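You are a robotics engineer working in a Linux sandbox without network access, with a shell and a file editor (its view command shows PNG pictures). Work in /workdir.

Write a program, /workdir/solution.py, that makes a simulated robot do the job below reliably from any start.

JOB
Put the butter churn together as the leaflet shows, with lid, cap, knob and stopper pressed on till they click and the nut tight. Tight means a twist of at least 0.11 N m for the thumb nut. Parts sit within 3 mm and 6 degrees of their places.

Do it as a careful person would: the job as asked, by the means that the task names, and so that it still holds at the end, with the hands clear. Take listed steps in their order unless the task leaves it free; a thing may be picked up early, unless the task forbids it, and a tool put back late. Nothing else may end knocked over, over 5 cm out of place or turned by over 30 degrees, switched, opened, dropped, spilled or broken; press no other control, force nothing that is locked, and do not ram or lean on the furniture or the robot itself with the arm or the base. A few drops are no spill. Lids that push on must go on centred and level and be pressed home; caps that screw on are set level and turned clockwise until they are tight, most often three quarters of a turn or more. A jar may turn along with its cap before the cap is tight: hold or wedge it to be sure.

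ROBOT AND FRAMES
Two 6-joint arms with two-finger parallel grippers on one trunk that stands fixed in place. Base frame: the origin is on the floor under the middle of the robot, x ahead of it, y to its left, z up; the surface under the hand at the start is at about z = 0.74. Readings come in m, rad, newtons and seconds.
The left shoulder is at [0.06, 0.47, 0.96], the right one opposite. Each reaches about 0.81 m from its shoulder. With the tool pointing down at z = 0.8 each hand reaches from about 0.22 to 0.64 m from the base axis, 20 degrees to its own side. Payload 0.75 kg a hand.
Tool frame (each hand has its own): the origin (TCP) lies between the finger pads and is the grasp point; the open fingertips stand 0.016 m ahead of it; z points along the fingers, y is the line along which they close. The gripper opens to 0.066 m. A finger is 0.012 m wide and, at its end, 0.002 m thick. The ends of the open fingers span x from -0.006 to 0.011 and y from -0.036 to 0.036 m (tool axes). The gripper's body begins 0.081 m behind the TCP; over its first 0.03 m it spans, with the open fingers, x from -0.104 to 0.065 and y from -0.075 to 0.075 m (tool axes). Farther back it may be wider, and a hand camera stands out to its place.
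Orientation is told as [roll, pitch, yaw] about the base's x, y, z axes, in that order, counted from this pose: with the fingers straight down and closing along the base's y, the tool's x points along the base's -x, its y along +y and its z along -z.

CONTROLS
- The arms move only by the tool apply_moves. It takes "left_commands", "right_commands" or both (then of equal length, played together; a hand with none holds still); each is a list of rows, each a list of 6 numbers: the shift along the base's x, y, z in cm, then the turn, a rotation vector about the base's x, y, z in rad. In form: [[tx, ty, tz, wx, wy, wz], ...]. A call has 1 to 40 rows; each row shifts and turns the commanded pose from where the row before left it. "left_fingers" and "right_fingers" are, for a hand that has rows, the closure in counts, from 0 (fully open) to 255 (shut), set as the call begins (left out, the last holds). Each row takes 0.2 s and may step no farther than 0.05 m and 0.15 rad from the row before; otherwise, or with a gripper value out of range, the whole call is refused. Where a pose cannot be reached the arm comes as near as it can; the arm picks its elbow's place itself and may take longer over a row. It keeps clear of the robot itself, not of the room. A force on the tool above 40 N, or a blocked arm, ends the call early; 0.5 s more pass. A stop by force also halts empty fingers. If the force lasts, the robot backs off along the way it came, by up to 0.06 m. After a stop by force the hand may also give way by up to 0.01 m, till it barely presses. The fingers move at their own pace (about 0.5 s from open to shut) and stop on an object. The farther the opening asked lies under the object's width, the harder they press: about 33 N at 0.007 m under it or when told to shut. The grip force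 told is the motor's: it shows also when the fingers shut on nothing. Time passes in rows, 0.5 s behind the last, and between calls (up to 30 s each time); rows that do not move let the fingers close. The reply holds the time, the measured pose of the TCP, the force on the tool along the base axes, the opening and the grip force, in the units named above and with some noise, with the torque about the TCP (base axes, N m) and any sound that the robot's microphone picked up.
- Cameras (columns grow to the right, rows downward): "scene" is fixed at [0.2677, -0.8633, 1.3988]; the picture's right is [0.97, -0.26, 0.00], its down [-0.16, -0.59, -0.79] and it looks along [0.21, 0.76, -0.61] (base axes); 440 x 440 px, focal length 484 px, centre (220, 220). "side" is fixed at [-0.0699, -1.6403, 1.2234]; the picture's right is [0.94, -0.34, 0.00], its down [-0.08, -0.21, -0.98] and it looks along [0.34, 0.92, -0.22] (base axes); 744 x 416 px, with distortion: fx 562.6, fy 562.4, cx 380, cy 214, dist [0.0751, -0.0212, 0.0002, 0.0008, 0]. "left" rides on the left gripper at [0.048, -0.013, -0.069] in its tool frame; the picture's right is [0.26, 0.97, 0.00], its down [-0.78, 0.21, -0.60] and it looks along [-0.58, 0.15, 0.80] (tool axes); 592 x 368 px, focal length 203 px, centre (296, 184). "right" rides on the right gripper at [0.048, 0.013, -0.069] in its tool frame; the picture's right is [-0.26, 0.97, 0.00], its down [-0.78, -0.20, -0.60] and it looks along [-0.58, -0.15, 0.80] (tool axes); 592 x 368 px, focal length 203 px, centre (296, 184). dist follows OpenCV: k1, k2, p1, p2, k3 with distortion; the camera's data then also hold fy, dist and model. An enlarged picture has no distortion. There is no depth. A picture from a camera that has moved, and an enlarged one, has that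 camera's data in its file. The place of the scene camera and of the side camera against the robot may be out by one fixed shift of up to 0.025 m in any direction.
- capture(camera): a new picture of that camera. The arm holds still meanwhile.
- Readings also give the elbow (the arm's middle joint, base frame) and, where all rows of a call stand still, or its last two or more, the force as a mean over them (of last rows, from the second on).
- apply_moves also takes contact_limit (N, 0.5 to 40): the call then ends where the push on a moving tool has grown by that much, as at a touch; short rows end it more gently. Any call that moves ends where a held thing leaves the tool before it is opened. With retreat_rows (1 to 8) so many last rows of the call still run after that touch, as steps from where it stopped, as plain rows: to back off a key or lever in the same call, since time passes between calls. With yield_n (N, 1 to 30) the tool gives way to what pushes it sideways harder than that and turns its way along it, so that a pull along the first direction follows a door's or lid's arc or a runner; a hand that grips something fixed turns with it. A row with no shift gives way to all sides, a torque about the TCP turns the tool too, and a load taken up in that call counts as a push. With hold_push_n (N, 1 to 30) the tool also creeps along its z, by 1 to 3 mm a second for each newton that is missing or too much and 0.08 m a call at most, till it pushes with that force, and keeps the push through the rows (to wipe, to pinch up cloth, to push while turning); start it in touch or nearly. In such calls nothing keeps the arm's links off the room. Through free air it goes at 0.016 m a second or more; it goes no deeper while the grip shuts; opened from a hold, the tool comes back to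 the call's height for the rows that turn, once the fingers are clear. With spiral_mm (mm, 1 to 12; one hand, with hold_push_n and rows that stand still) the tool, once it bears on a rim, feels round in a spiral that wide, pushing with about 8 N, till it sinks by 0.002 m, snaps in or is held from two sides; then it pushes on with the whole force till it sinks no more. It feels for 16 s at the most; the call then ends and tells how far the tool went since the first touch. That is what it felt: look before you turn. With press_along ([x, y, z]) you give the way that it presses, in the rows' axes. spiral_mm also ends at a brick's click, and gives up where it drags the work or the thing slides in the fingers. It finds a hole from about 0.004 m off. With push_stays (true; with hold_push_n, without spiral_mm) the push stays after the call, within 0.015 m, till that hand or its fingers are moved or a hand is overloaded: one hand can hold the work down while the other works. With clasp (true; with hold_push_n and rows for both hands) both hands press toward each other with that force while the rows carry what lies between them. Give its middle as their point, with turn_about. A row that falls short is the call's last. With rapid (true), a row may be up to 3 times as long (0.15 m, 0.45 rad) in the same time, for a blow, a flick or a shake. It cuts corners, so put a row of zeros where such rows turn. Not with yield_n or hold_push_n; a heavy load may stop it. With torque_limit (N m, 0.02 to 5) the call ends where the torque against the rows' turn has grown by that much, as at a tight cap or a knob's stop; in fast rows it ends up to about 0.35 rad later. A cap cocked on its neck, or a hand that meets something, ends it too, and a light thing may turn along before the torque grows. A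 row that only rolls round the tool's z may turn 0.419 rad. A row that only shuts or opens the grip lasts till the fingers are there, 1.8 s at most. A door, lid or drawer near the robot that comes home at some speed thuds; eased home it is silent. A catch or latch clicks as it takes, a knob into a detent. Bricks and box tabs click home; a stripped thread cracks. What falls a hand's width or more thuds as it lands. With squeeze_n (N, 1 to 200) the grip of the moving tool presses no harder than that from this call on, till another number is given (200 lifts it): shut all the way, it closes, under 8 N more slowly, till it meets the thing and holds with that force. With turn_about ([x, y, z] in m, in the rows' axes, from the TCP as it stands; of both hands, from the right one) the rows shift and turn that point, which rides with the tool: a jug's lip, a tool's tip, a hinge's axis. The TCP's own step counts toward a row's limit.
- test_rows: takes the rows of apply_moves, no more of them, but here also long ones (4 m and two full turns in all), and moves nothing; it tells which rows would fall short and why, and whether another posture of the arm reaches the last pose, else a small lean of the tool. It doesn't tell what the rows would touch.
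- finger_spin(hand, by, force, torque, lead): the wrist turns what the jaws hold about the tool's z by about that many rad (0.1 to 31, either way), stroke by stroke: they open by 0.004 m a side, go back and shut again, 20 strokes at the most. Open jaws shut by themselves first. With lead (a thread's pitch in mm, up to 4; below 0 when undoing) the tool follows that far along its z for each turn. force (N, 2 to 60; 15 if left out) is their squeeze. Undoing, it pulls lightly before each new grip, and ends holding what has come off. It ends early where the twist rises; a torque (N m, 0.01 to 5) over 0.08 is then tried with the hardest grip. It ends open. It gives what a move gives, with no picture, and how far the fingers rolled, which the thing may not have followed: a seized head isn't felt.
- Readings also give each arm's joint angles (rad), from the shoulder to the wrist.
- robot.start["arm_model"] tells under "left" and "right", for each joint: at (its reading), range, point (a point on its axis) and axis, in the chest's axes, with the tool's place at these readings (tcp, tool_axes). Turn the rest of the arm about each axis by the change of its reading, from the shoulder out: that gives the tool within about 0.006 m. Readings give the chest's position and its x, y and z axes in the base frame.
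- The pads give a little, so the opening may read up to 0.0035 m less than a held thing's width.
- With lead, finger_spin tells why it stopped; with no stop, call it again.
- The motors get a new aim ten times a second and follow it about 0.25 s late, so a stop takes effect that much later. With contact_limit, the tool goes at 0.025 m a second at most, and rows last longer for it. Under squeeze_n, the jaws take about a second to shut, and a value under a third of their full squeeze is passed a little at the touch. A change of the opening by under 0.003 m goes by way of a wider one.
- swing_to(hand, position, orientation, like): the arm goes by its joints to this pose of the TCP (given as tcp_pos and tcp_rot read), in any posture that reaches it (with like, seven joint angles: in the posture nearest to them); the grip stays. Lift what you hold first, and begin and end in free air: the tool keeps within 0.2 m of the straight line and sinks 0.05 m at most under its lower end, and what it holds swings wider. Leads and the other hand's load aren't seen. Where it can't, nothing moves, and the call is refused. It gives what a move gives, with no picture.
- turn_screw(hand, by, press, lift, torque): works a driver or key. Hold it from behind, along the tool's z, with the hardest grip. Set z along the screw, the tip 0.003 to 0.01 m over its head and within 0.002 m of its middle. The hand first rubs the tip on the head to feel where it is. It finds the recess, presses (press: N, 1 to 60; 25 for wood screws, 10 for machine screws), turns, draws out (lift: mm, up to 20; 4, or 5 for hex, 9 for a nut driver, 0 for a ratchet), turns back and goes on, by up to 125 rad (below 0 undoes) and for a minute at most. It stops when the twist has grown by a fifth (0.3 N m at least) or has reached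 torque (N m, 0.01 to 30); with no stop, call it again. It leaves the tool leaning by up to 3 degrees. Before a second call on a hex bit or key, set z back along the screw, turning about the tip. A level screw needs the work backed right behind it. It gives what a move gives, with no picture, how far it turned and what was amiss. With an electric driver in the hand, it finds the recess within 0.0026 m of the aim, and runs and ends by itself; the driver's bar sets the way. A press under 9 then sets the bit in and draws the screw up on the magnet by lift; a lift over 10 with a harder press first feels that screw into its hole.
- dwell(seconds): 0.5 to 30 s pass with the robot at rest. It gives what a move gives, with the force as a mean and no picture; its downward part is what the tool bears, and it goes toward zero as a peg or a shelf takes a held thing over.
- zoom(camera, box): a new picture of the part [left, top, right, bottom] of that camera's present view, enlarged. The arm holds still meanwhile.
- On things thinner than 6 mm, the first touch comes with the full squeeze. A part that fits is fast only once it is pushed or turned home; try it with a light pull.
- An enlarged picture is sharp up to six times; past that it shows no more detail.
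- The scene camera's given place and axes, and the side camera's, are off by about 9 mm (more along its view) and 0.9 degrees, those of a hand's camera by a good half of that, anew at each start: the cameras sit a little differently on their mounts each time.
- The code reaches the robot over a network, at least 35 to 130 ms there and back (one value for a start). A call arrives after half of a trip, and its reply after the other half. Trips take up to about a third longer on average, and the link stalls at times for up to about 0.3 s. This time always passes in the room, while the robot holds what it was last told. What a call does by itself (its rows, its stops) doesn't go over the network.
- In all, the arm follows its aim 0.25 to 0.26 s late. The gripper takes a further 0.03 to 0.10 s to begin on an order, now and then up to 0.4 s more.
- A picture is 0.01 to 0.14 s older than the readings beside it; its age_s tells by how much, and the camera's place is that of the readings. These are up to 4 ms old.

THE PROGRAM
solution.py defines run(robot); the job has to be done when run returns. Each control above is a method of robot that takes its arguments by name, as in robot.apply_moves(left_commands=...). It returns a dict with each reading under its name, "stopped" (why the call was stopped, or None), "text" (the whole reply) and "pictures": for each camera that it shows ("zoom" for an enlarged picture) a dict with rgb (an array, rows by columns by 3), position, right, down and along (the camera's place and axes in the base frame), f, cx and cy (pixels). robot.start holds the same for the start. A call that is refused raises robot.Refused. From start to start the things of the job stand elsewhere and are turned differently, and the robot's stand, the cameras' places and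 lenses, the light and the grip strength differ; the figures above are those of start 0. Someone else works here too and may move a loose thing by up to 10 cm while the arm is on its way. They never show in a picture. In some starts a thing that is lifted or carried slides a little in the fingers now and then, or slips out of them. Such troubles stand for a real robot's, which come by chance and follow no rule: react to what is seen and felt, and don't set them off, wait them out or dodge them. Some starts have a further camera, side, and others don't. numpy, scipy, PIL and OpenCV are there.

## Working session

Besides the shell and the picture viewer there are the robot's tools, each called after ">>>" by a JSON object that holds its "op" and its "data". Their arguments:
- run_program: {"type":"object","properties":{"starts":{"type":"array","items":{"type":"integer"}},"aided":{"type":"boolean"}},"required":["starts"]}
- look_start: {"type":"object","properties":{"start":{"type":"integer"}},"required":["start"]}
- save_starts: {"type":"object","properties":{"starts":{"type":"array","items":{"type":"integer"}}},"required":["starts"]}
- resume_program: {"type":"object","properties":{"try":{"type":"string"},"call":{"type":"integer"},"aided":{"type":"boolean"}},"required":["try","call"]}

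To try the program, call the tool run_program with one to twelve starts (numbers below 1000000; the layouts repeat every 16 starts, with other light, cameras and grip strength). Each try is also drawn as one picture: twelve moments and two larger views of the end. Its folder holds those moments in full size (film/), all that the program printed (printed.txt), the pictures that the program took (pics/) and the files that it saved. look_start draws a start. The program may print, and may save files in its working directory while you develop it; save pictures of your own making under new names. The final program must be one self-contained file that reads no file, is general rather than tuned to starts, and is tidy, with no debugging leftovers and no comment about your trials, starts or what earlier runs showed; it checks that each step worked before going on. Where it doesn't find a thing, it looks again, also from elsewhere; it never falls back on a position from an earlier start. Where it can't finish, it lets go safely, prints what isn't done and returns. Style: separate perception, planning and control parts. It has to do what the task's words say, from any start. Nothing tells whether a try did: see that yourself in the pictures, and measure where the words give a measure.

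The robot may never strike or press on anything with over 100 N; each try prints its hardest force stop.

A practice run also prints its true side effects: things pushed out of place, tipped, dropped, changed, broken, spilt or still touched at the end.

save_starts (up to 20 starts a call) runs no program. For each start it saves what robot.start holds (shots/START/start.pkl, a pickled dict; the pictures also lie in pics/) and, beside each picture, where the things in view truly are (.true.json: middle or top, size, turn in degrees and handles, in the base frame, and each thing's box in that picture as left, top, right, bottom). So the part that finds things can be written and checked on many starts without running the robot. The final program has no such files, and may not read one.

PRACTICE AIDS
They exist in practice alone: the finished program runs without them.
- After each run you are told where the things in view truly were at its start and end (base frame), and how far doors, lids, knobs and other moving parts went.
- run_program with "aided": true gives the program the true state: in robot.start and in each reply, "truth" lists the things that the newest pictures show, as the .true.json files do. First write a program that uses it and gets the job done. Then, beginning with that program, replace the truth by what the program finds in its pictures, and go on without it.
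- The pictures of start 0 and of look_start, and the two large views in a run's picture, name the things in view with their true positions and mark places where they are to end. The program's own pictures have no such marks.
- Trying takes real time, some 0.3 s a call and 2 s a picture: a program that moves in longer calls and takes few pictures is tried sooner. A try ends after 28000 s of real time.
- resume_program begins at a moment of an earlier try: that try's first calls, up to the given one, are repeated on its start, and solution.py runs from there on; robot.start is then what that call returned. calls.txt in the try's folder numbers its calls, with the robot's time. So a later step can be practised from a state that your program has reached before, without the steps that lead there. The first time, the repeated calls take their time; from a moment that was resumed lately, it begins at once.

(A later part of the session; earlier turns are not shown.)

```bash
cd /workdir; cat src/g_job.py | sed -n 1,420p
```

```text
# =============================================================================
# The job
# =============================================================================

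class Scout:
    """Searches the table for parts with the hand cameras, patch by patch."""

    ROWS = (0.48, 0.24, 0.0, -0.24, -0.48)
    PATCHES = [np.array([x, y, BOARD]) for y in ROWS for x in (0.42, 0.6, 0.76)]
    FRONT = [np.array([0.27, y, BOARD]) for y in ROWS[::-1]]

    def __init__(self, hands, room):
        self.hands, self.room = hands, room

    def tours(self, parts):
        """Lists of (patch, the hand's roll): outward from where a part was last seen, then again from aside."""
        hints = [np.r_[self.room.last_seen[part][:2], BOARD] for part in parts if part in self.room.last_seen]
        sides = (np.pi / 2, -np.pi / 2)
        if len(parts) == 1 and hints:
            patches = sorted(self.PATCHES + self.FRONT, key=lambda patch: norm(patch - hints[0]))
            yield [(hints[0], 0.0)]
            yield [(hints[0], roll) for roll in sides]
            for first in range(0, len(patches), 4):
                yield [(patch, 0.0) for patch in patches[first:first + 4]]
        else:
            yield [(patch, 0.0) for patch in self.PATCHES]
            yield [(patch, 0.0) for patch in self.FRONT]
        for roll in sides:
            yield [(patch, roll) for patch in self.PATCHES + self.FRONT]

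    def find(self, parts):
        """Puts the parts into the room."""
        merits = {part: self.look_on_churn(part) for part in parts}
        for tour in self.tours(parts):
            if min(merits.values()) >= LIKELY:
                return
            surveys = [survey for survey in itertools.starmap(self.survey, tour) if survey]
            for part in (part for part in parts if merits[part] < LIKELY):
                known = {other: frame for other, frame in self.room.places.items() if merits.get(other, SURE) >= LIKELY}
                fit = self.pick_out(part, surveys, known, tour[0][1])
                if fit.merit > max(FOUND, merits[part]):
                    merits[part] = fit.merit
                    self.room.update(part, fit.frame)
        if min(merits.values()) < FOUND:
            raise Setback("not found: " + ", ".join(part.name for part in parts if merits[part] < FOUND))

    def pick_out(self, part, surveys, known, roll):
        """The best fit of a part in the surveys; a doubtful one gets a closer look."""
        best, mistaken = Fit(pose()), []
        while best.merit < LIKELY and len(mistaken) < min(3, len(surveys)):
            fit = search(part, surveys, known, mistaken)
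            log('scout', part.name, f'{fit.score:.2f} {fit.colour:.2f} m{fit.merit:.2f} n{fit.count}', fmt(fit.frame), TD(part, fit.frame), f'cpu {time.process_time():.0f}')  #dev
            mistaken.append(carry(fit.frame, part.middle))
            hand = 0.1 < fit.merit < SURE and self.look_at(mistaken[-1], roll)
            if hand:
                fit = settled(part, hand.identify(part, fit.frame, 0.035))
                log('closer', part.name, f'{fit.score:.2f} {fit.colour:.2f} m{fit.merit:.2f} n{fit.count}', fmt(fit.frame), TD(part, fit.frame), f'v{DEV["n"]}')  #dev
            best = max(best, fit, key=lambda fit: fit.merit)
        return best

    def look_on_churn(self, part):
        """Looks on its seat and on the lid for a part that was lost over the churn; gives the merit of the find."""
        room = self.room
        if LID not in room.built or not room.over_jar(room.last_seen.get(part, np.zeros(3))):
            return 0.0
        hand = self.look_at(room.places[LID][:3, 3], 0.0)
        hand.seek(LID)
        fit = max(hand.identify(part, room.seat(part), 0.006),
                  hand.identify(part, shifted(room.places[LID], Z * 14.5 * MM), 0.05), key=lambda fit: fit.merit)
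        log('on churn', part.name, f'{fit.score:.2f} m{fit.merit:.2f}', fmt(fit.frame), TD(part, fit.frame))  #dev
        if 0.8 * fit.merit > FOUND:
            room.update(part, fit.frame)
        return 0.8 * fit.merit

    def find_churn(self):
        """Finds the churn anew after it has been moved: by its lid, or before that by the jar."""
        part = LID if LID in self.room.built else JAR
        frame, level = self.room.places[part], TABLE + seat_of(LID)[2, 3] * (part is LID)
        for roll in (0.0, np.pi / 2, -np.pi / 2):
            survey = self.survey(np.r_[frame[:2, 3], level + 0.005], roll)
            fit = search(part, [survey] if survey else [], {}, [], level)
            log('churn', part.name, f'{fit.score:.2f} m{fit.merit:.2f}', fmt(fit.frame), TD(part, fit.frame))  #dev
            if fit.merit > FOUND:
                self.room.update(part, spun(heading((fit.frame if part is LID else frame)[:3, 0]), fit.frame[:3, 3]))
                return self.look_at(self.room.places[part][:3, 3], roll).seek(part)

    def look_at(self, point, roll):
        """Brings the nearest free hand to where its camera sees a point; gives that hand."""
        def effort(hand):
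            return hand.part is not None, hand.body.reach(point) - 0.03 * (hand.pose[1, 3] * hand.side < 0.4)

        return next((hand for hand in sorted(self.hands, key=effort) if hand.look_at(point, roll)), None)

    def survey(self, patch, roll):
        hand = self.look_at(patch, roll)
        view = hand and hand.camera.view(patch + circle(8) * 0.17)
        SURVEY(view, patch, hand)  #dev
        survey = view and Survey(view, patch + Z * 0.005, 0.16)
        if survey and JAR not in self.room.built:
            self.room.note_boards(survey.boards())
        return survey


class Job:
    """The leaflet's steps. Each is checked, and tried again from where things stand if it has not worked."""

    ATTEMPTS = 7
    WORK_SPOT = np.array([0.275, 0.0])
    LID_TURN = np.pi
    WRIST_ROLL, TIGHT = 2.85, 0.25

    def __init__(self, robot):
        self.link, self.room = Link(robot), Room()
        self.hands = [Hand(self.link, name, self.room) for name in ("left", "right")]
        self.hands[0].partner, self.hands[1].partner = self.hands[::-1]
        self.scout = Scout(self.hands, self.room)
        self.worker = self.hands[0]

    def work(self):
        self.attempt(self.prepare)
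        steps = {JAR: self.stand_jar, PADDLE: self.stand_paddle, LID: self.fit_lid, GEAR: self.fit_gear,
                 CAP: self.fit_cap, WHEEL: self.fit_wheel, NUT: self.fit_nut, KNOB: self.fit_knob,
                 STOPPER: self.fit_stopper}
        for part in PARTS:
            if part in self.room.done: continue  #dev
            log('=====', part.name)  #dev
            self.attempt(steps[part])
            self.attempt(partial(self.secure, part))
            self.room.done.append(part)
            checkpoint(part.name, self)  #dev

    def attempt(self, step):
        setback = None
        for number in range(self.ATTEMPTS):
            try:
                if setback:
                    self.recover(setback, number)
                return step()
            except MISHAPS as newest:
                log('SETBACK', newest, '' if isinstance(newest, Setback) else 'CRASH ' + traceback.format_exc()); TR(*DEV['truth'])  #dev
                setback = newest
        raise setback

    def recover(self, setback, number):
        """Draws back and finds out where things are. A part that has failed twice in one grip is set down."""
        self.regain()
        if isinstance(setback, Missing) and self.is_fast(setback.part):
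            self.scout.find_churn()
        elif isinstance(setback, Missing):
            self.room.lose(setback.part, self.room.places[setback.part][:3, 3])
        elif isinstance(setback, InTheWay):
            self.put_aside(self.take(setback.part))
        elif number % 3 == 0 and self.worker.part not in (None, PADDLE):
            self.put_aside(self.worker)

    def is_fast(self, part):
        """Whether a part cannot have left the churn."""
        if part in SNAPS and part is not LID and part not in self.room.done:
            return part in self.room.built and self.link.clicks >= len(self.room.snaps())
        return part in self.room.done or part is LID and part in self.room.built

    def regain(self):
        for hand in (self.worker, self.worker.partner):
            try:
                hand.regain()
            except MISHAPS as setback:
                print("while drawing back:", setback)

    def withdraw(self):
        """Sets down whatever is still held and takes both hands away."""
        for hand in (self.worker, self.worker.partner):
            for _ in range(3):
                try:
                    if hand.holds():
                        self.put_aside(hand)
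                    hand.park()
                    break
                except MISHAPS:
                    self.regain()

    def prepare(self):
        for hand in sorted(self.hands, key=lambda hand: -abs(hand.pose[1, 3])):
            hand.park()
        for hand in self.hands:
            if not hand.calibrate():
                raise Setback(f"the {hand.name} camera does not see its fingers")
        self.scout.find([part for part in (LID, JAR, PADDLE, WHEEL, STOPPER, GEAR, KNOB, CAP, NUT)
                         if part not in self.room.places])
        log('SURVEY', [(p.name, TD(p, f)) for p, f in self.room.places.items()])  #dev
        checkpoint('survey', self)  #dev

    # ---- moves that the steps share ----

    def put_aside(self, hand):
        spots = [(x, y * hand.side) for x in (0.3, 0.34, 0.26) for y in (0.25, 0.3, 0.35, 0.2)]
        hand.set_down(self.room.free_spot(spots, hand.part.size / 2 + 0.06))

    def hand_to_take(self, part):
        point = self.room.places[part][:3, 3]
        return min(self.hands, key=lambda hand: (hand.best_grip(part)[0], hand.body.reach(point)))

    def take(self, part):
        """Gives a hand that holds the part."""
        if self.worker.part not in (None, part):
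            self.put_aside(self.worker)
        if self.worker.part is None:
            if part not in self.room.places:
                self.scout.find([part])
            self.worker = self.hand_to_take(part)
            self.worker.pick(part)
        return self.worker

    def fetch(self, part):
        """Gives a hand that holds the part in a way in which it can be fitted, if need be after a new grip."""
        for _ in range(4):
            hand = self.take(part)
            if hand.grip.ready and hand.holds_straight(3.5 * DEG):
                return hand
            self.put_aside(hand)
        raise Setback(f"the {part.name} cannot be held straight")

    def look_at_churn(self, hand, near, part):
        """Measures the churn, and what the part sits on, from a good place near the given pose of the hand."""
        base = SEATS[part][0]
        main = base if base is JAR else LID
        sights = [(main, Z * 0.06), (base, seat_of(part)[:3, 3])]
        hand.travel(hand.viewpoint(near, *sights))
        hand.seek(main)
        hand.sight(main, 0.004)
        if WHEEL in self.room.built:
            self.inspect(hand, WHEEL)

    def bring(self, part, spins, hover, roll=0.0):
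        """Takes the part to a little above the height hover over its seat; gives the hand and the part's turn."""
        room, hand = self.room, self.fetch(part)
        seats = [self.room.seat(part, spin) @ inverse(hand.held) for spin in spins]
        spin = spins[hand.best_of(seats, part.width + 0.012, hover + 0.03, roll=roll)]
        above = self.room.seat(part, spin)
        above[2, 3] = max(above[2, 3] + hover + 0.022, room.top_of_churn() + 0.017)
        self.look_at_churn(hand, above @ inverse(hand.held), part)
        hand.check_load()
        if not hand.holds_straight(6.5 * DEG):
            raise Setback(f"the {part.name} has slid in the fingers")
        over = shifted(self.room.seat(part, spin), Z * (hover + 0.007)) @ inverse(hand.held)
        hand.arm.rebase()
        hand.move(shifted(over, Z * (hand.pose[2, 3] - over[2, 3])), over)
        hand.arm.rebase()
        return hand, spin

    def put_on(self, part, spins, hover, rest, wriggle=0.0, roll=0.0):
        """Brings the part onto its seat, to within the height rest. Teeth and squares are wriggled into each other."""
        hand, spin = self.bring(part, spins, hover, roll)
        base = SEATS[part][0]

        def aim():
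            hand.track(base)
            return shifted(self.room.seat(part, spin), Z * hover)

        for _ in range(3):
            hand.line_up(aim)
            for twist in np.array([0, 1, -1, 2, -2, 3, -3] if wriggle else [0]) * wriggle:
                hand.lower(shifted(self.room.seat(part, spin + twist), Z * THREAD_LENGTH * (part is NUT)))
                if hand.has_clicked():
                    return hand
                hand.check_load()
                hand.track(base)
                offset = (inverse(self.room.seat(part, spin)) @ hand.load)[:3, 3]
                log('  REL', part.name, fmt(inverse(self.room.seat(part, spin)) @ hand.load)); TR(part.name)  #dev
                if offset[2] < rest and norm(offset[:2]) < 3 * MM:
                    return hand
                if offset[2] > hover - 6 * MM and part is not GEAR:
                    break
            hand.draw_up(hover + 0.006 - offset[2])
        raise Setback(f"the {part.name} does not go on")

    def inspect(self, hand, part):
        """Measures a part on the churn; gives its offset from its seat."""
        seat, believed = self.room.seat(part), self.room.places[part]
        turn_there = heading((inverse(seat) @ believed)[:3, 0])
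        guess = shifted(seat @ spun(turn_there), Z * (believed[2, 3] - seat[2, 3]) * (part is NUT))
        fit = max((hand.measure(part, spun_poses(part, guess, most), 0.004, freedom=(3 * MM, 0.03, 0.2))
                   for most in [7.5 * DEG] + [np.pi] * (part is WHEEL)), key=lambda fit: fit.merit)
        offset = inverse(seat) @ fit.frame
        log('  INSPECT', part.name, f'{fit.score:.2f} {fit.colour:.2f} n{fit.count}', fmt(offset), f'v{DEV["n"]}'); TR(part.name)  #dev
        if fit.merit < FOUND:
            raise Missing(part)
        self.room.places[part] = fit.frame
        return offset[:3, 3]

    def sits(self, hand, part, height):
        """Whether the part is seen in its seat, to within a height. A doubt is settled by a look from a better place."""
        for better in (False, True):
            try:
                if better:
                    self.look_at_churn(hand, shifted(hand.pose, Z * 0.01), part)
                else:
                    hand.track(JAR if part is PADDLE else LID)
                offset = self.inspect(hand, part)
                if norm(offset[:2]) < 2.5 * MM and offset[2] < height:
                    return True
            except Setback:
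                if better:
                    raise
        return False

    def confirm(self, hand, part, height=1.8 * MM):
        """Counts a part to the churn if it is seen in its seat."""
        if not self.sits(hand, part, height):
            raise Setback(f"the {part.name} does not sit in its place")
        self.room.add(part)

    def press_from_above(self, part):
        """Presses a part with the fingertips: the bare lid round its bearing, later on its post."""
        hand, point, opening = self.worker, Z * part.height, 0.005
        if part is LID and GEAR in self.room.built:
            point = point + np.array([POST, 0, 1.5 * (NUT in self.room.built)]) * MM
        elif part is LID:
            point, opening = Z * 15.2 * MM, 0.017

        def tips_at(height, spin):
            return pose(carry(self.room.places[part], point) + Z * height, tool_rotation(0, 0, spin)) @ pose(-FINGERTIP)

        spin = ALL_ROUND[hand.best_of([tips_at(0.003, spin) for spin in ALL_ROUND], opening, without=[PADDLE])]
        hand.travel(tips_at(0.045, spin), opening=opening)
        hand.sight(LID, 0.015)
        hand.move(tips_at(0.012, spin))

        def goal():
            hand.sight(LID, 0.005)
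            return tips_at(0.003, spin)

        hand.steer(goal, np.array([1.2, 1.2, 2.0]))
        hand.arm.rebase()
        hand.move(tips_at(-0.002, spin), pace=0.002)
        hand.press_home((10, 14, 17, 20, 23), 9 * MM)
        hand.arm.relax()
        hand.move(tips_at(0.045, spin))

    def secure(self, newest):
        """Presses the parts again, the newest first, while one of them has not clicked or has popped loose."""
        snaps = self.room.snaps()
        for part in [newest] + 2 * snaps:
            if part in snaps and self.link.clicks < len(snaps):
                log('SECURE', part.name, self.link.clicks, len(snaps))  #dev
                if part is not LID and not self.sits(self.worker, part, 6 * MM):
                    raise Missing(part)
                self.press_from_above(part)
        if self.link.clicks < len(snaps):
            print(f"after the {newest.name} a click is missing, though all parts have been pressed hard")
        self.link.clicks = len(snaps)

    def snap_on(self, part, hover):
        """Puts on a round part that clicks: first pressed in the grip, then if need be from above."""
        if part not in self.room.built:
            hand = self.put_on(part, ALL_ROUND, hover, 0.4 * hover)
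            hand.press_home((6, 9, 12, 15, 18), hand.load[2, 3] - self.room.seat(part)[2, 3] + 5 * MM)
            hand.let_go()
            if part not in self.room.built:
                self.confirm(hand, part, 0.4 * hover)
        self.secure(part)
        if not self.sits(self.worker, part, 2.2 * MM):
            raise Setback(f"the {part.name} is not pressed home")

    # ---- the steps ----

    def stand_jar(self):
        """Clears the spot where both hands can work from straight above, and stands the jar there."""
        room, spot = self.room, self.WORK_SPOT
        for part in PARTS[1:]:
            if part in room.places and room.distance(part, spot) < (0.08 if part is PADDLE else 0.125):
                self.put_aside(self.take(part))
        hand = self.fetch(JAR)
        hand.set_down(spot)
        frame = hand.sight(JAR, 0.015)
        if angle_between(frame[:3, 2], Z) > 3 * DEG or norm(frame[:2, 3] - spot) > 0.02:
            raise Setback("the jar does not stand level on its spot")
        room.add(JAR)

    def stand_paddle(self):
        """Fingers that lean far would come to lie on the jar's rim: they let go once the foot is in the socket."""
        hand = self.fetch(PADDLE)

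        def over_socket(height):
            return pose(carry(self.room.places[JAR], seat_of(PADDLE)[:3, 3]) + Z * height, rotation)

        rotation = np.eye(3)
        rotation = hand.placing([over_socket(0) @ spun(spin) for spin in ALL_ROUND], 0.14, [JAR])[:3, :3]
        self.look_at_churn(hand, over_socket(0.142) @ inverse(hand.held), PADDLE)
        hand.check_load()
        hand.arm.rebase()
        hand.move(shifted(hand.hand_for(over_socket(0.0)), Z * (hand.load[2, 3] - over_socket(0.0)[2, 3])),
                  hand.hand_for(over_socket(0.105)))
        hand.sight(JAR, 0.008)
        hand.arm.rebase()
        hand.move(hand.hand_for(over_socket(0.102)), hand.hand_for(over_socket(0.042)))
        hand.check_load()

        def aim():
            hand.sight(JAR, 0.006)
            return over_socket(0.02)

        hand.line_up(aim, 1.5)
        if hand.lower(over_socket(9 * MM * (hand.lean() > 52 * DEG))) > 5 * MM:
            raise Setback("the paddle does not go into its socket")
        hand.let_go(0.03)
        self.confirm(hand, PADDLE, 3 * MM)

    def fit_lid(self):
        if LID not in self.room.built:
            self.lay_lid()
        self.press_from_above(LID)
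        self.secure(LID)
        self.measure_square(self.worker)

    def lay_lid(self):
        """The lid hides the jar, so the jar is measured from two places aside, and its place inferred for between."""
        room, hand = self.room, self.fetch(LID)
        turned = turn(Z * self.LID_TURN)
```

```bash
cd /workdir; cat src/g_job.py | sed -n 420,640p
```

```text
        turned = turn(Z * self.LID_TURN)

        def hand_at(point, height):
            return hand.hand_for(pose(point + Z * height, turned))

        over = hand_at(room.places[JAR][:3, 3], 0.172)
        aside = min(circle(12), key=lambda way: sum(hand.doubt_from(shifted(over, way * offset), JAR, Z * JAR.height)
                                                    for offset in (0.11, 0.055)))
        hand.travel(shifted(over, aside * 0.11))
        hand.check_load()
        hand.sight(JAR, 0.02)
        self.inspect(hand, PADDLE)
        seen = [[carry(room.places[part], Z * part.height) for part in (JAR, PADDLE)]]
        hand.move(shifted(over, aside * 0.055))
        hand.sight(JAR, 0.008)
        seen.append([carry(room.places[part], Z * part.height) for part in (JAR, PADDLE)])
        rim, pin = 2 * np.array(seen[1]) - np.array(seen[0])
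        log('seen', np.array(seen) * 1e3, rim * 1e3, pin * 1e3)  #dev
        hand.move(hand_at(pin, 0.012))
        hand.line_up(lambda: pose(pin + Z * 0.004, turned), 1.5)
        hand.move(hand_at(pin, -0.012), pace=0.003)
        hand.line_up(lambda: pose(rim + Z * 0.004, turned), 1.2)
        hand.lower(pose(rim - Z * 0.009, turned))
        hand.check_load()
        log('  REL lid', (hand.load[:3, 3] - rim) * 1e3, fmt(hand.load)); TR('lid', 'jar', 'paddle')  #dev
        askew = hand.load[2, 3] > rim[2] - 0.0015 or angle_between(hand.load[:3, 2], Z) > 3 * DEG
        if askew and not hand.has_clicked():
            raise Setback("the lid does not go into the jar")
        hand.let_go()
        shift = room.places[LID][:3, 3] - room.seat(LID)[:3, 3]
        room.places.update({part: shifted(room.places[part], shift) for part in (JAR, PADDLE)})
        room.add(LID)

    def measure_square(self, hand):
        """Finds how the square on the paddle's shaft is turned, where it stands out of the lid."""
        lid = hand.sight(LID, 0.008)
        foot = pose(carry(lid, seat_of(PADDLE)[:3, 3] - seat_of(LID)[:3, 3]), self.room.places[PADDLE][:3, :3])
        foot = spun(heading(foot[:3, 0]), foot[:3, 3])
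        view = hand.camera.view(carry(foot, SHAFT_END.creases[::5, :3]), 0.004)
        fits = [fit_pose(SHAFT_END, foot @ spun(angle), [view], MM, (0.7 * MM, 1e-4, 0.2))
                for angle in np.array([0, -15, 15, -30, 30, 45]) * DEG]
        fit = max(fits, key=lambda fit: fit.score + 0.04 * (fit is fits[0]))
        log('  square', [(round(f.score, 2), round(heading(f.frame[:3, 0]) / DEG)) for f in fits]); SHOW(view, SHAFT_END, fit); TR('paddle', 'lid')  #dev
        if fit.score < 0.25:
            raise Setback("the paddle's shaft does not show in the lid")
        self.room.places[PADDLE] = fit.frame

    def turn_on_lid(self, part):
        return heading((inverse(self.room.places[LID]) @ self.room.places[part])[:3, 0])

    def fit_gear(self):
        hand = self.put_on(GEAR, self.turn_on_lid(PADDLE) + np.arange(4) * np.pi / 2, 0.021, 1.5 * MM, 8 * DEG)
        hand.let_go()
        self.confirm(hand, GEAR)

    def fit_cap(self):
        self.snap_on(CAP, 0.012)
        self.inspect(self.worker, GEAR)

    def fit_wheel(self):
        """The crank is turned toward the arm that will bring the knob."""
        side = self.hand_to_take(KNOB).side if KNOB in self.room.places else -1
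        hand = self.put_on(WHEEL, meshing_turns(self.turn_on_lid(GEAR), side), 0.045, 1.5 * MM, 3 * DEG)
        hand.let_go()
        self.confirm(hand, WHEEL)

    def fit_nut(self):
        """Runs the nut down stroke by stroke and tightens it, while the other hand holds the churn by its filler."""
        if self.nut_is_on():
            self.return_to_nut(self.worker)
        else:
            self.start_nut()
        hand, holder = self.worker, self.worker.partner
        try:
            hand.arm.relax()
            self.roll_back(hand)
            self.hold_churn(holder)
            self.run_down(hand)
        finally:
            hand.arm.grip(NUT.width + 0.012, 3)
            hand.back_off(Z * 0.03)
            holder.arm.grip(0.046)
            holder.back_off(-0.06 * holder.pose[:3, 2])
        holder.park()
        if not self.sits(hand, NUT, 1.5 * MM):
            raise Setback("the nut is stuck above its seat")

    def nut_is_on(self):
        room = self.room
        if self.worker.part is not NUT and NUT not in room.places:
            self.scout.find([NUT])
            if gap(room.places[NUT], room.seat(NUT))[0] < 0.01:
                room.add(NUT)
        return NUT in room.built

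    def start_nut(self):
        """Sets the nut on the post and gives it a first stroke, with a soft grip that cannot wrench the lid."""
        room, hand = self.room, self.put_on(NUT, ALL_ROUND, 0.0145, THREAD_LENGTH + 2.4 * MM, roll=-1.2)
        if not hand.holds_straight(6.5 * DEG):
            raise Setback("the nut has slid in the fingers")
        room.places[NUT], hand.part = shifted(room.seat(NUT), Z * THREAD_LENGTH), None
        room.add(NUT)
        hand.arm.press(2.0, 4, 1)
        hand.arm.relax(squeeze_n=SOFT_SQUEEZE)
        log('  first press', hand.arm.force, hand.pose[:3, 3] * 1e3)  #dev
        hand.arm.roll(self.WRIST_ROLL - hand.arm.q[5], 0.08, 0.7 * MM, torque_limit=0.08)
        log('  first stroke', hand.arm.force, hand.pose[:3, 3] * 1e3, hand.arm.q[5])  #dev
        hand.arm.grip(NUT.width + 0.012, 4, squeeze_n=SOFT_SQUEEZE)
        log('  first open', hand.arm.force, hand.pose[:3, 3] * 1e3, hand.arm.width)  #dev
        hand.sight(LID, 0.011)
        log('  first height', (hand.pose - self.round_nut(hand.pose[:3, :3]))[:3, 3] * 1e3)  #dev
        hand.lift((self.round_nut(hand.pose[:3, :3]) - hand.pose)[2, 3] - 0.002)
        TR('nut', 'lid')  #dev

    def round_nut(self, rotation, height=0.0):
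        """The hand's pose with the fingertips on both sides of the nut, or so high above that."""
        return pose(self.room.places[NUT][:3, 3] + Z * (height + 0.005) - rotation @ NUT_GRIP, rotation)

    def return_to_nut(self, hand):
        rotations = [tool_rotation(0, 0, spin) for spin in ALL_ROUND]
        rotation = rotations[hand.best_of(list(map(self.round_nut, rotations)), NUT.width + 0.012, without=[NUT])]
        hand.arm.grip(NUT.width + 0.012)
        self.look_at_churn(hand, self.round_nut(rotation, 0.04), NUT)
        self.inspect(hand, NUT)
        hand.arm.rebase()
        hand.move(self.round_nut(rotation, 0.04), self.round_nut(rotation, 0.015))
        hand.track(NUT)
        hand.arm.rebase()
        hand.move(self.round_nut(rotation), pace=0.004)

    def hold_churn(self, hand):
        """Grips the filler's neck from the far side, leaning clear of the hand at the nut."""
        rotation, seen = tool_rotation(-140 * DEG * hand.side, 65 * DEG, np.pi), self.room.places[LID]

        def at_neck(back=0.0, up=0.0):
            neck = carry(self.room.places[LID], np.array([FILLER, 0, 22.5]) * MM)
            return pose(neck + Z * up - rotation @ (FINGERTIP + Z * (back - 0.004)), rotation)

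        def goal():
            hand.sight(LID, 0.005)
            return at_neck()

        hand.travel(at_neck(0.06, 0.01), opening=0.046, alone=False)
        for back, up, radius in ((0.03, 0.005, 0.025), (0.0, 0.003, 0.008)):
            hand.sight(LID, radius)
            hand.arm.rebase()
            hand.move(at_neck(back, up), pace=0.005)
        hand.steer(goal, np.array([1.5, 1.5, 2.0]))
        hand.arm.relax()
        hand.arm.grip(0.034, 2)
        hand.arm.grip(0.0, 5)
        self.room.update(LID, seen)
        if abs(hand.arm.width - 0.027) > 0.004:
            raise Setback("the filler's neck is not in the grip")

    def run_down(self, hand):
        def goal():
            hand.track(NUT)
            return self.round_nut(turn_onto(hand.pose[:3, 2], -Z) @ hand.pose[:3, :3])

        for _ in range(12):
            hand.steer(goal, np.array([1.0, 1.2, 1.5]))
            hand.arm.relax()
            hand.arm.grip(0.0, 5)
            if abs(hand.arm.width - NUT.width) > 0.003:
                raise Setback("the nut is not in the grip")
            if self.stroke(hand) and self.tighten(hand):
                return
            self.roll_back(hand)
        raise Setback("the nut does not get tight")

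    def stroke(self, hand):
        """Turns the nut as far as the wrist goes; tells whether the twist rose before that."""
        before = hand.arm.q[5]
        stopped = hand.arm.roll(self.WRIST_ROLL - before, 0.08, 0.7 * MM, torque_limit=0.08)
        height = max(0.0, (self.room.places[NUT] - self.room.seat(NUT))[2, 3]
                     - THREAD_PITCH * (hand.arm.q[5] - before) / (2 * np.pi))
        self.room.places[NUT] = shifted(self.room.seat(NUT), Z * height)
        log('  stroke', stopped, hand.arm.q[5], hand.arm.twisting, round(height * 1e3, 1), hand.arm.force)  #dev
        return stopped

    def roll_back(self, hand):
        hand.arm.grip(NUT.width + 0.012, 3)
        hand.arm.roll(-self.WRIST_ROLL - hand.arm.q[5])

    def tighten(self, hand):
        """Turns on in small steps till the twist reads well over what is asked plus the wrist's own friction."""
        hand.arm.relax()
        twists = []
        for _ in range(10):
            hand.arm.roll(0.035, 0.02)
            twists.append(hand.arm.twisting)
            if len(twists) > 3 and np.mean(twists[-2:]) > self.TIGHT:
                break
        log('  tighten', np.array(twists), hand.arm.width); hand.camera.view(); TR('nut', 'lid')  #dev
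        hand.arm.roll(-0.02)
        return max(np.convolve(twists, [0.5, 0.5])) > 0.8 * self.TIGHT

    def fit_knob(self):
        self.snap_on(KNOB, 0.02)

    def fit_stopper(self):
        self.snap_on(STOPPER, 0.014)


def run(robot):
    robot = Spy(robot)  #dev
    if RESUME: robot.start = Unpick(open(RESUME, 'rb')).load()['start']  #dev
    job = Job(robot)
    job = DEVJOB(job, robot)  #dev
    try:
        job.work()
    except MISHAPS as setback:
        print("stopped:", setback)
        job.regain()
    job.withdraw()
    missing = [part.name for part in PARTS if part not in job.room.done]
    print("not done: " + ", ".join(missing) if missing else "the churn is put together")
    FINAL(job)  #dev
```

```bash
cd /workdir; cat src/f_hand.py
```

```text
class Hand:
    """An arm with its camera and what it holds: looking, picking up, lining up and setting down."""

    EYE_HEIGHT = 1.09
    BORNE = 16.0  # an upward force (N) that the joints' friction does not explain

    def __init__(self, robot, name, room):
        self.name, self.room = name, room
        self.arm = Arm(robot, name)
        self.body = self.arm.body
        self.camera = HandCamera(robot, self.arm)
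        self.side = np.sign(self.body.shoulder[1])
        self.part, self.held, self.grip, self.origin, self.partner = None, None, None, None, None
        self.easy_lift = 10.6  # the torque (N m) up to which the shoulder lifts without strain

    @property
    def pose(self):
        return self.camera.hand

    @property
    def load(self):
        """The pose of the held part."""
        return self.pose @ self.held

    # ---- moving ----

    def joints(self, hand, slack=0.008):
        return self.body.solve(self.camera.as_read(hand), slack)

    def can_reach(self, *hands, slack=0.008):
        return all(self.joints(hand, slack) is not None for hand in hands)

    def move(self, *hands, pace=0.008):
        self.arm.move(*map(self.camera.as_read, hands), pace=pace)

    def ease_in(self, hand, onward=-Z):
        self.arm.ease_in(self.camera.as_read(hand), onward)

    def bulk(self, opening=0.0):
        points = [HAND_BODY, finger_points(max(self.arm.width, opening))[::2]]
        return np.vstack(points + ([carry(self.held, self.part.hull)] if self.part else []))

    def travel(self, hand, opening=None, alone=True):
        """Goes to a pose by a clear way, as a rule after sending the other hand to its rest.

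        The glass is carried low, all else above the small parts.
        """
        goal = self.camera.as_read(hand)
        self.arm.joints_for(goal)
        if alone:
            self.partner.park()
        joints = route(self.body, self.room, self.arm.tool, goal, self.bulk(opening or 0.0),
                       carry(self.partner.pose, self.partner.bulk()), BOARD + (0.02 if self.part is JAR else 0.055))
        if joints is None:
            raise Setback(f"the {self.name} hand has no clear way")
        if self.part is JAR:
            joints = [q for a, b in zip([self.arm.q] + joints, joints) for q in np.linspace(a, b, 3)[1:]]
        before = joints[-2] if len(joints) > 1 else self.arm.q
        ending = [before + share * (joints[-1] - before) for share in (0.6, 0.88, 1)]
        self.arm.follow([(2 * self.arm.q + joints[0]) / 3] + joints[:-1] + ending, opening=opening)
        self.arm.learn(goal, 0.25)

    def park(self):
        rest = pose((0.3, 0.47 * self.side, 1.04), tool_rotation(0))
        if gap(rest, self.pose)[0] > 0.03:
            self.travel(rest, None if self.part else FULL_OPENING, alone=False)

    def back_off(self, shift):
        """Goes straight by a shift, or as much of it as the arm allows."""
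        for share in (1.0, 0.6, 0.3):
            if self.can_reach(shifted(self.pose, shift * share), slack=0.002):
                return self.move(shifted(self.pose, shift * share))

    def lift(self, rise):
        """Goes straight up; over the churn, at least till what it holds is clear of that."""
        if self.part and self.room.over_jar(self.load[:3, 3]):
            rise = max(rise, self.room.top_of_churn() + 0.012 - self.part.lowest(self.load))
        if rise > 0:
            self.draw_up(rise)

    def draw_up(self, rise):
        """Goes straight up; a nut that has caught its thread slips out of the fingers rather than lift the churn."""
        lightly = self.part is NUT and self.room.over_jar(self.load[:3, 3])
        if lightly:
            self.arm.grip(0.0, 3, squeeze_n=LIGHT_SQUEEZE)
        self.back_off(Z * rise)
        if lightly:
            self.arm.grip(0.0, 3)

    def steer(self, goal, tolerance, onward=-Z, tries=5):
        """Eases onto the pose that goal measures anew each time, till the fingertips are within tolerance (mm)."""
        for attempt in range(tries + 1):
            hand = goal()
            miss = np.abs(carry(inverse(hand) @ self.pose, FINGERTIP) - FINGERTIP) / MM / tolerance
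            log('  miss', (carry(inverse(hand) @ self.pose, FINGERTIP) - FINGERTIP) / MM, round(gap(hand, self.pose)[1] / DEG, 1))  #dev
            if miss.max() < 1 + 0.15 * attempt and gap(hand, self.pose)[1] < (1.2 + 0.3 * attempt) * DEG:
                return
            if attempt < tries:
                self.ease_in(hand, onward)
        if miss.max() > 2.5:
            raise Setback(f"the {self.name} hand does not come to its place")

    def best_of(self, hands, opening, lift=0.03, without=(), roll=0.0):
        """The number of the pose that suits the arm best, near a roll of the wrist, and leaves the hand room."""
        costs = []
        for hand in hands:
            q = self.joints(hand, 0.015)
            space = -1 if q is None else self.room.hand_clearance(hand, opening, without, TABLE + 0.005)
            costs.append(0.3 * abs(q[5] - roll) + abs(q[3]) + 0.5 * abs(q[4] - 1.4) + 200 * max(0.0, 0.008 - space)
                         if space > 0 and self.can_reach(shifted(hand, Z * lift)) else np.inf)
        if min(costs) == np.inf:
            raise Setback(f"the {self.name} hand has no room there")
        return int(np.argmin(costs))

    # ---- looking ----

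    def calibrate(self):
        sights = []
        for opening in (0.016, 0.04, FULL_OPENING):
            self.arm.grip(opening)
            sights = self.camera.finger_views() + sights
        return self.camera.calibrate(sights)

    def look_at(self, point, roll=0.0):
        """Goes to where the camera sees a point from high up, above the fingers; tells whether there is such a place."""
        for tilt in sorted(np.arange(-20, 56, 5) * DEG, key=abs):
            rotation = tool_rotation(self.body.bearing(point), tilt, roll)
            ray = rotation @ unit([-0.3, 0, 1])
            eye = point + ray * (self.EYE_HEIGHT - point[2]) / min(ray[2], -0.2)
            there = pose(eye - rotation @ self.camera.mount[:3, 3], rotation)
            if self.can_reach(there, slack=0.03) and there[0, 3] > 0.18:
                self.travel(there, None if self.part else FULL_OPENING)
                return True
        return False

    def screens(self, part, point, hand=None, distance=0.06):
        """What may hide a part at a point: the parts near it and the one in the hand."""
        screens = [(other.shape, self.room.places[other]) for other in self.room.neighbours(part, point, distance)
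                   if other not in self.room.riders(part)]
        if self.part and self.part is not part:
            screens.append((self.part.shape, (self.pose if hand is None else hand) @ self.held))
        return screens

    def doubt_from(self, hand, part, point):
        """How uncertain a point of a part would be, measured with the hand in a pose."""
        frame = self.room.places[part]
        if not self.can_reach(hand, slack=0.02):
            return np.inf
        return self.camera.foresee(self.room.shape_of(part), frame, hand, self.screens(part, frame[:3, 3], hand), point)

    def viewpoint(self, hand, *sights):
        """A pose beside or above the given one from which the sights, each a part and a point of it, show well."""
        shifts = [way * offset + Z * rise for offset in (0.0, 0.03, 0.06, 0.1) for rise in (0.0, 0.04)
                  for way in circle(10 if offset else 1)]
        shifts = [shift for shift in shifts
                  if not shift.any() or self.room.clearance(carry(shifted(hand, shift), self.bulk())) > 0.012]
        return shifted(hand, min(shifts, key=lambda shift: 0.004 * norm(shift) + sum(
            self.doubt_from(shifted(hand, shift), part, point) for part, point in sights)))

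    def measure(self, part, guesses, radius, depth=3 * MM, freedom=(10 * MM, 0.08, 0.2)):
        """Fits a part that is within the radius of one of the guesses."""
        depths = np.linspace(-depth, depth, 1 + 2 * int(np.ceil(depth / (6 * MM))))
        fit = self.camera.locate(self.room.shape_of(part), guesses, radius, freedom, depths,
                                 self.screens(part, guesses[0][:3, 3]))
        if not part.period:
            fit.frame[:3, :3] = turn_onto(guesses[0][:3, 2], fit.frame[:3, 2]) @ guesses[0][:3, :3]
        return fit

    def identify(self, part, frame, radius):
        """Fits a loose part within the radius of a frame, however it stands or lies."""
        def measure(poses, radius=0.02, depth=0.0):
            return discounted(part, self.measure(part, poses, radius, depth, (20 * MM, 0.2, 0.3)), part.lowest(frame))

        fit = measure(spun_poses(part, frame), radius, 12 * MM)
        if part.period:
            centre, radius = (fit.frame, 0.006) if fit.merit > FOUND else (frame, radius)
            fit = max(fit, measure(spun_poses(part, centre, np.pi), radius), key=lambda fit: fit.merit)
        fit = any_stance(part, fit, frame, measure)
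        if part in self.room.last_seen and part in (CAP, KNOB, STOPPER) and fit.merit > 0.15:
            other = measure([fit.frame @ pose(Z * part.height, turn(X * np.pi))], 0.004)
            log('  flipped', round(fit.merit, 2), round(other.merit, 2), fmt(other.frame))  #dev
            fit = other if other.merit > fit.merit + 0.02 else fit
        return fit

    def accept(self, part, fit, least=FOUND):
        """Takes a fit for the part's place, and an upright part as a plumb line."""
        log('sight', part.name, f'{fit.score:.2f} {fit.colour:.2f} n{fit.count}', fmt(fit.frame), f'v{DEV["n"]}')  #dev
        if fit.merit < least:
            raise Missing(part)
        tilt = angle_between(fit.frame[:3, 2], Z)
        if tilt < 7 * DEG and fit.score > 0.5 or 3 * DEG < tilt < 15 * DEG and part in self.room.built:
            self.camera.level(fit, (0.15 if part.size > 0.05 else 0.6) * DEG)
            log('  lean', self.name, self.camera.errors / DEG, self.arm.q)  #dev
        self.room.update(part, fit.frame)
        return fit.frame

    def sight(self, part, radius):
        """Measures a part that is within the radius of where the room has it."""
        frame, roughly = self.room.places[part], radius > 0.01
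        return self.accept(part, self.measure(part, spun_poses(part, frame) if roughly else [frame], radius,
                                              12 * MM if roughly else 3 * MM))

    def seek(self, part):
        """Measures a part from a new posture of the arm, in which the hand may point several degrees amiss."""
        try:
            self.sight(part, 0.02)
        except Missing:
            self.sight(part, 0.06)

    def track(self, part):
        """Follows a part that has hardly moved, even where little of it shows."""
        frame = self.room.places[part]
        fit = self.camera.track(self.room.shape_of(part), frame, self.screens(part, frame[:3, 3]))
        log('track', part.name, f'{fit.score:.2f} {fit.colour:.2f} n{fit.count}', fmt(fit.frame), f'v{DEV["n"]}')  #dev
        if fit.score < 0.4 or fit.count < 25:
            raise Setback(f"the {part.name} has shifted")
        self.room.update(part, fit.frame)
        return fit.frame

    # ---- picking up ----

    def grips(self, part, frame):
        """The ways in which the arm can take a part, as (cost, grip), cheapest first."""
        found = []
        for grip in all_grips(part, frame, frame[:3, 3] - self.body.shoulder):
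            hand = frame @ grip.pose
            q = self.joints(hand) if self.body.slack(hand) > 0 else None
            if q is not None:
                found.append((grip.cost + 0.5 * angle_between(hand[:3, 2], -Z) + 0.12 * abs(q[5]) + 0.3 * abs(q[3])
                              + 3 * abs(hand[2, 1]) + 35 * max(0.0, 0.045 - self.body.slack(hand)), grip))
        return sorted(found, key=lambda option: option[0])

    def best_grip(self, part, ground=None, frame=None):
        """The cheapest grip with room for the hand, and its cost. With the ground given, board edges count too."""
        frame, best = self.room.places[part] if frame is None else frame, (np.inf, None)
        floor, without = part.lowest(frame), [part] + [JAR] * bool(self.room.over_jar(frame[:3, 3]) and part is PADDLE)
        for cost, grip in self.grips(part, frame):
            if cost > best[0]:
                break
            hand = frame @ grip.pose
            way_in = [hand, standoff(part, frame, hand, 0.0), standoff(part, frame, hand, 0.02)]
            if not self.can_reach(*way_in) or grip.fouls():
                continue
            space = min(self.room.hand_clearance(place, grip.opening, without, floor) for place in way_in)
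            tips = carry(hand, [FINGERTIP + (x, side * (grip.width + share * (grip.opening - grip.width)) / 2, 0)
                                for x in (-0.006, 0.006) for side in (-1, 1) for share in (0.4, 0.8, 1.3)])
            over = tips[:, 2].min() - floor
            cost += 60 * max(0.0, 0.016 - space) + 300 * max(0.0, 0.001 - over)
            if ground and over < BOARD - TABLE + 0.002:
                round_it = carry(frame, part.middle) + circle(16) * (part.size / 2 + 0.004)
                cost += 6 * ground.share("green", tips) * (ground.share("green", round_it) < 0.6)
            if space > 0.003 and cost < best[0]:
                best = (cost, grip)
        return best

    def obstacle(self, part):
        """The loose part without which the hand could take another one, if there is such."""
        places = self.room.places
        for other in self.room.neighbours(part, places[part][:3, 3], 0.2):
            if other not in self.room.built:
                frame = places.pop(other)
                grip, places[other] = self.best_grip(part)[1], frame
                if grip:
                    return other
        return None

    def look_over(self, part):
        """Goes above a part and measures it, its neighbours and the ground round it; gives the best grip."""
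        places, frame, grip = self.room.places, self.room.places[part], self.best_grip(part)[1]
        aboves = [standoff(part, frame, frame @ grip.pose, space) for space in (0.06, 0.04, 0.02)] if grip else []
        above = next((hand for hand in aboves if self.can_reach(hand, slack=0.015)
                      and self.camera.takes_in(carry(frame, part.corners), hand)), None)
        if above is not None:
            self.travel(above, FULL_OPENING)
        elif not self.look_at(carry(frame, part.middle)):
            raise Setback(f"the {part.name} is out of reach")
        self.accept(part, self.identify(part, frame, 0.04))
        for other in self.room.neighbours(part, places[part][:3, 3], 0.11):
            if other not in self.room.built:
                fit = self.measure(other, spun_poses(other, places[other]), 0.035, 6 * MM)
                if fit.merit > SURE:
                    self.room.update(other, fit.frame)
        foot = np.r_[places[part][:2, 3], part.lowest(places[part]) + 0.004]
        view = self.camera.view([foot], 0.05, [(part.shape, places[part])])
        return self.best_grip(part, Survey(view, foot, 0.06))[1]

    def way_in(self, grip):
        """The shift over the table that brings the heavy jar to where the shoulder can lift it."""
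        room = copy.copy(self.room)
        room.places = dict(room.places)
        frame = room.places.pop(JAR)
        hand, burden = frame @ grip.pose, (JAR_WEIGHT, carry(inverse(grip.pose), JAR.middle))
        points = np.vstack([carry(frame, JAR.hull), carry(hand, HAND_BODY)])
        options = []
        for shift in [np.zeros(3), *(way * length for length in np.arange(0.02, 0.25, 0.02) for way in circle(24))]:
            q = self.joints(shifted(hand, shift), 0.06 if shift.any() else 0.045)
            strain = np.inf if q is None else self.body.torques(q, burden)[1] - self.easy_lift
            if strain < 0.6 and room.STAND_FRONT + 0.08 - frame[0, 3] < shift[0] < 0.02:
                options.append((norm(shift) + 0.05 * shift.any() + 0.3 * max(0.0, strain) + 0.01 * room.board_cover(
                    frame[:2, 3], shift[:2], JAR.bulk[0, 2] + 0.012), shift))
        best = (np.inf, None, [])
        for cost, shift in sorted(options, key=lambda option: option[0]):
            if cost < best[0]:
                parts = room.in_the_way(points, shift)
                best = min(best, (cost + 0.3 * len(parts) + 0.5 * (PADDLE in parts), shift, parts), key=lambda b: b[0])
        log('way in', best[0], best[1], [p.name for p in best[2]])  #dev
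        if best[2]:
            raise InTheWay(best[2][0])
        if best[1] is None:
            raise Setback("the jar is too far away to be lifted")
        return best[1]

    def draw_in(self, shift):
        """Slides the held jar over the table, bearing a part of its weight."""
        self.arm.burden = (0.3 * JAR_WEIGHT, carry(self.held, JAR.middle))
        try:
            if shift.any():
                self.move(shifted(self.pose, shift), pace=0.005)
        finally:
            self.origin, self.arm.burden = self.load, (JAR_WEIGHT, self.arm.burden[1])

    def pick(self, part):
        places, grip = self.room.places, self.look_over(part)
        if grip is None:
            other = self.obstacle(part)
            raise InTheWay(other) if other else Setback(f"the {self.name} hand cannot take the {part.name}")
        way_in = self.way_in(grip) if part is JAR else None

        def near():
            return standoff(part, places[part], places[part] @ grip.pose, 0.01)

        self.travel(near(), grip.opening)
        self.sight(part, 0.012)
        self.move(near(), shifted(places[part] @ grip.pose, Z * 0.002))
        self.steer(lambda: self.sight(part, 0.005) @ grip.pose, np.array([1.0, 1.5, 1.3]) * (3 if part is JAR else 1))
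        self.origin = places.pop(part)
        self.part, self.held, self.grip = part, inverse(self.pose) @ self.origin, grip
        self.arm.grip(grip.width + 0.008, 2)
        self.arm.grip(0.0, 5)
        log('  gripped', self.arm.width, self.arm.reply[self.name + '_grip_force'], fmt(self.held), self.arm.q)  #dev
        if part is JAR:
            self.draw_in(way_in)
        self.lift(0.025)
        self.check_load()

    # ---- holding ----

    def holds(self):
        return self.part is not None and self.arm.width > 0.35 * self.grip.width

    def has_clicked(self):
        """Whether the held part has snapped on; the slightest pull would undo that or lift the churn."""
        return (self.part in SNAPS and self.room.over_jar(self.load[:3, 3])
                and self.arm.robot.clicks > len(self.room.snaps()))

    def lean(self):
        """The angle of the fingers to the held part's axis, about the line they close on."""
        return float(np.arctan2(self.held[0, 2], -self.held[2, 2]))

    def holds_straight(self, excess):
        """Whether the part can be fitted as it sits in the fingers; the nut has to turn on the spot."""
        return self.part.allows(self.lean(), excess) and (self.part is not NUT or norm(self.held[:2, 3]) < 2.9 * MM)

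    def slips(self):
        """Lists of poses that the part may have slipped into: swung between the fingers, or sunk and spun."""
        load, hand = self.load, self.pose
        yield [turned_about(load, turn(hand[:3, 1] * angle * DEG), carry(hand, FINGERTIP))
               for angle in (0, -8, 8, -16, 16, -26, 26, -38, 38)]
        yield [frame for drop in (0.0, 0.015, 0.03)
               for frame in spun_poses(self.part, shifted(load, -Z * drop), 45 * DEG)]

    def check_load(self):
        """Measures how the part sits in the fingers; gives how far its foot has moved in them."""
        part, before = self.part, self.held
        if not self.holds():
            raise Setback(f"the {part.name} is not in the hand")
        fit = self.measure(part, [self.load], 0.006, freedom=(5 * MM, 0.1, 0.1))
        for guesses in self.slips():
            if fit.merit < 0.45:
                fit = max(fit, self.measure(part, guesses, 0.015, 10 * MM), key=lambda f: f.merit)
        log('  load', f'{fit.score:.2f} {fit.colour:.2f}', fmt(inverse(fit.hand) @ fit.frame), self.arm.width, f'v{DEV["n"]}')  #dev
        if fit.merit < 0.25:
            raise Setback(f"the {part.name} cannot be made out in the hand")
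        self.held = inverse(fit.hand) @ fit.frame
        return gap(before, self.held)[0]

    # ---- setting down ----

    def hand_for(self, frame):
        """The hand's pose that puts the held part in a frame; a round part keeps its present turn."""
        if not self.part.period:
            frame = pose(frame[:3, 3], turn_onto(self.load[:3, 2], frame[:3, 2]) @ self.load[:3, :3])
        return frame @ inverse(self.held)

    def placing(self, frames, lift=0.03, without=()):
        """Of the frames the part may be put in, the one that suits the arm best as it stands."""
        return frames[self.best_of([frame @ inverse(self.held) for frame in frames], self.grip.width + 0.012,
                                   lift, without, self.arm.q[5])]

    def line_up(self, aim, tolerance=0.8):
        """Brings the held part to the frame that aim measures, and makes sure that it has not slid meanwhile."""
        for _ in range(3):
            self.steer(lambda: self.hand_for(aim()), np.array([tolerance, tolerance, 2.0]))
            if self.check_load() < tolerance * MM:
                break
        self.arm.rebase()

    def lower(self, frame, step=0.008):
        """Takes the held part straight down to a frame; gives the height at which something holds it up."""
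        while True:
            height = self.load[2, 3] - frame[2, 3]
            down = min(height + 0.002, step)
            self.move(self.hand_for(shifted(frame, Z * (height - down))), pace=0.002)
            left = self.load[2, 3] - frame[2, 3]
            log('  lower', round(down * 1e3, 1), (self.load[:3, 3] - frame[:3, 3]) * 1e3, self.arm.force)  #dev
            if left < 0.0003 or height - left < 0.25 * down or self.arm.force[2] > self.BORNE or self.has_clicked():
                return left

    def press_home(self, forces, travel):
        """Bears down, harder and harder while a click is missing; what is pressed may give by so much travel."""
        floor = self.pose[2, 3] - travel
        for force in forces:
            self.arm.press(force)
            log('  press', force, self.arm.force, self.pose[:3, 3] * 1e3, round((self.pose[2, 3] - floor) * 1e3, 1))  #dev
            if self.arm.robot.clicks >= len(self.room.snaps()) + (self.part in SNAPS):
                return
            if self.pose[2, 3] < floor:
                raise Setback("nothing firm is under the fingers")

    def let_go(self, space=0.02):
        """Takes the load off the part and opens; a hard grip would lever a part loose that has snapped on."""
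        part, frame = self.part, self.load
        self.arm.burden = NO_BURDEN
        if self.has_clicked():
            self.room.add(part)
            self.arm.press(0.5, 5, 1, squeeze_n=SOFT_SQUEEZE)
            log('  eased', self.arm.force, self.pose[:3, 3] * 1e3, self.arm.reply[self.name + '_grip_force'])  #dev
        else:
            self.arm.relax()
        self.room.places[part], self.part = self.load, None
        self.arm.grip(self.grip.width + 0.010, squeeze_n=SOFT_SQUEEZE if part in SNAPS else FULL_SQUEEZE)
        log('  opened', self.arm.force, self.pose[:3, 3] * 1e3, self.arm.width)  #dev
        self.back_off(standoff(part, frame, self.pose, space)[:3, 3] - self.pose[:3, 3])

    def resting_pose(self, spot):
        """How the held part can rest on a spot of the table: upright, or tipped a little where the hand needs that.
        Else it is laid as it lay, or on its side if it stood on its head, and turned to suit the next grip."""
        part, axis = self.part, self.held[1, :3] * -np.sign(self.lean())

        def all_round(rotation):
            frame = pose(-rotation @ part.middle * (1, 1, 0) - Z * part.lowest(pose(rotation=rotation)), rotation)
            return [spun(angle, (*spot, TABLE)) @ frame for angle in ALL_ROUND]

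        def choices():
            yield from (all_round(turn(axis * tip * DEG)) for tip in (0, 6, 12, 18) if part is not PADDLE)
            for rotation in [turn(axis * np.pi / 2)] * bool(self.origin[2, 2] < -0.8) + [self.origin[:3, :3]]:
                frames = sorted(all_round(rotation), key=lambda frame: self.best_grip(part, frame=frame)[0])
                yield from ([frame] for frame in frames)

        for frames in choices():
            with contextlib.suppress(Setback):
                return self.placing(frames)
        raise Setback(f"the {part.name} cannot be set down")

    def set_down(self, spot):
        frame = self.resting_pose(spot)
        self.travel(shifted(frame, Z * 0.025) @ inverse(self.held))
        self.check_load()
        self.arm.rebase()
        self.move(self.hand_for(shifted(frame, Z * 0.008)), pace=0.004)
        self.lower(shifted(frame, -Z * 0.016), 0.004)
        self.let_go()

    def put_jar_back(self):
        """Gives up a lift that the shoulder has not managed; the next one will start from nearer."""
        self.easy_lift -= 0.5
        self.move(self.hand_for(shifted(self.origin, Z * max(0.0, self.load[2, 3] - self.origin[2, 3]))), pace=0.004)
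        self.lower(shifted(self.origin, -Z * 0.016), 0.004)
        self.let_go()

    def regain(self):
        """After a setback: notes what has been lost, lets go of anything fixed and draws back."""
        if self.has_clicked():
            self.let_go()
        if self.part and not self.holds():
            self.room.lose(self.part, self.load[:3, 3])
            self.part, self.arm.burden = None, NO_BURDEN
        if self.part is None and self.arm.width < 0.036:
            self.arm.grip(self.arm.width + 0.012)
        self.arm.relax()
        if self.part is JAR and self.body.torques(self.arm.q, self.arm.burden)[1] > self.easy_lift - 0.3:
            self.put_jar_back()
        self.lift(0.05 * (self.pose[2, 3] < 1.0 and self.part is not JAR))
```

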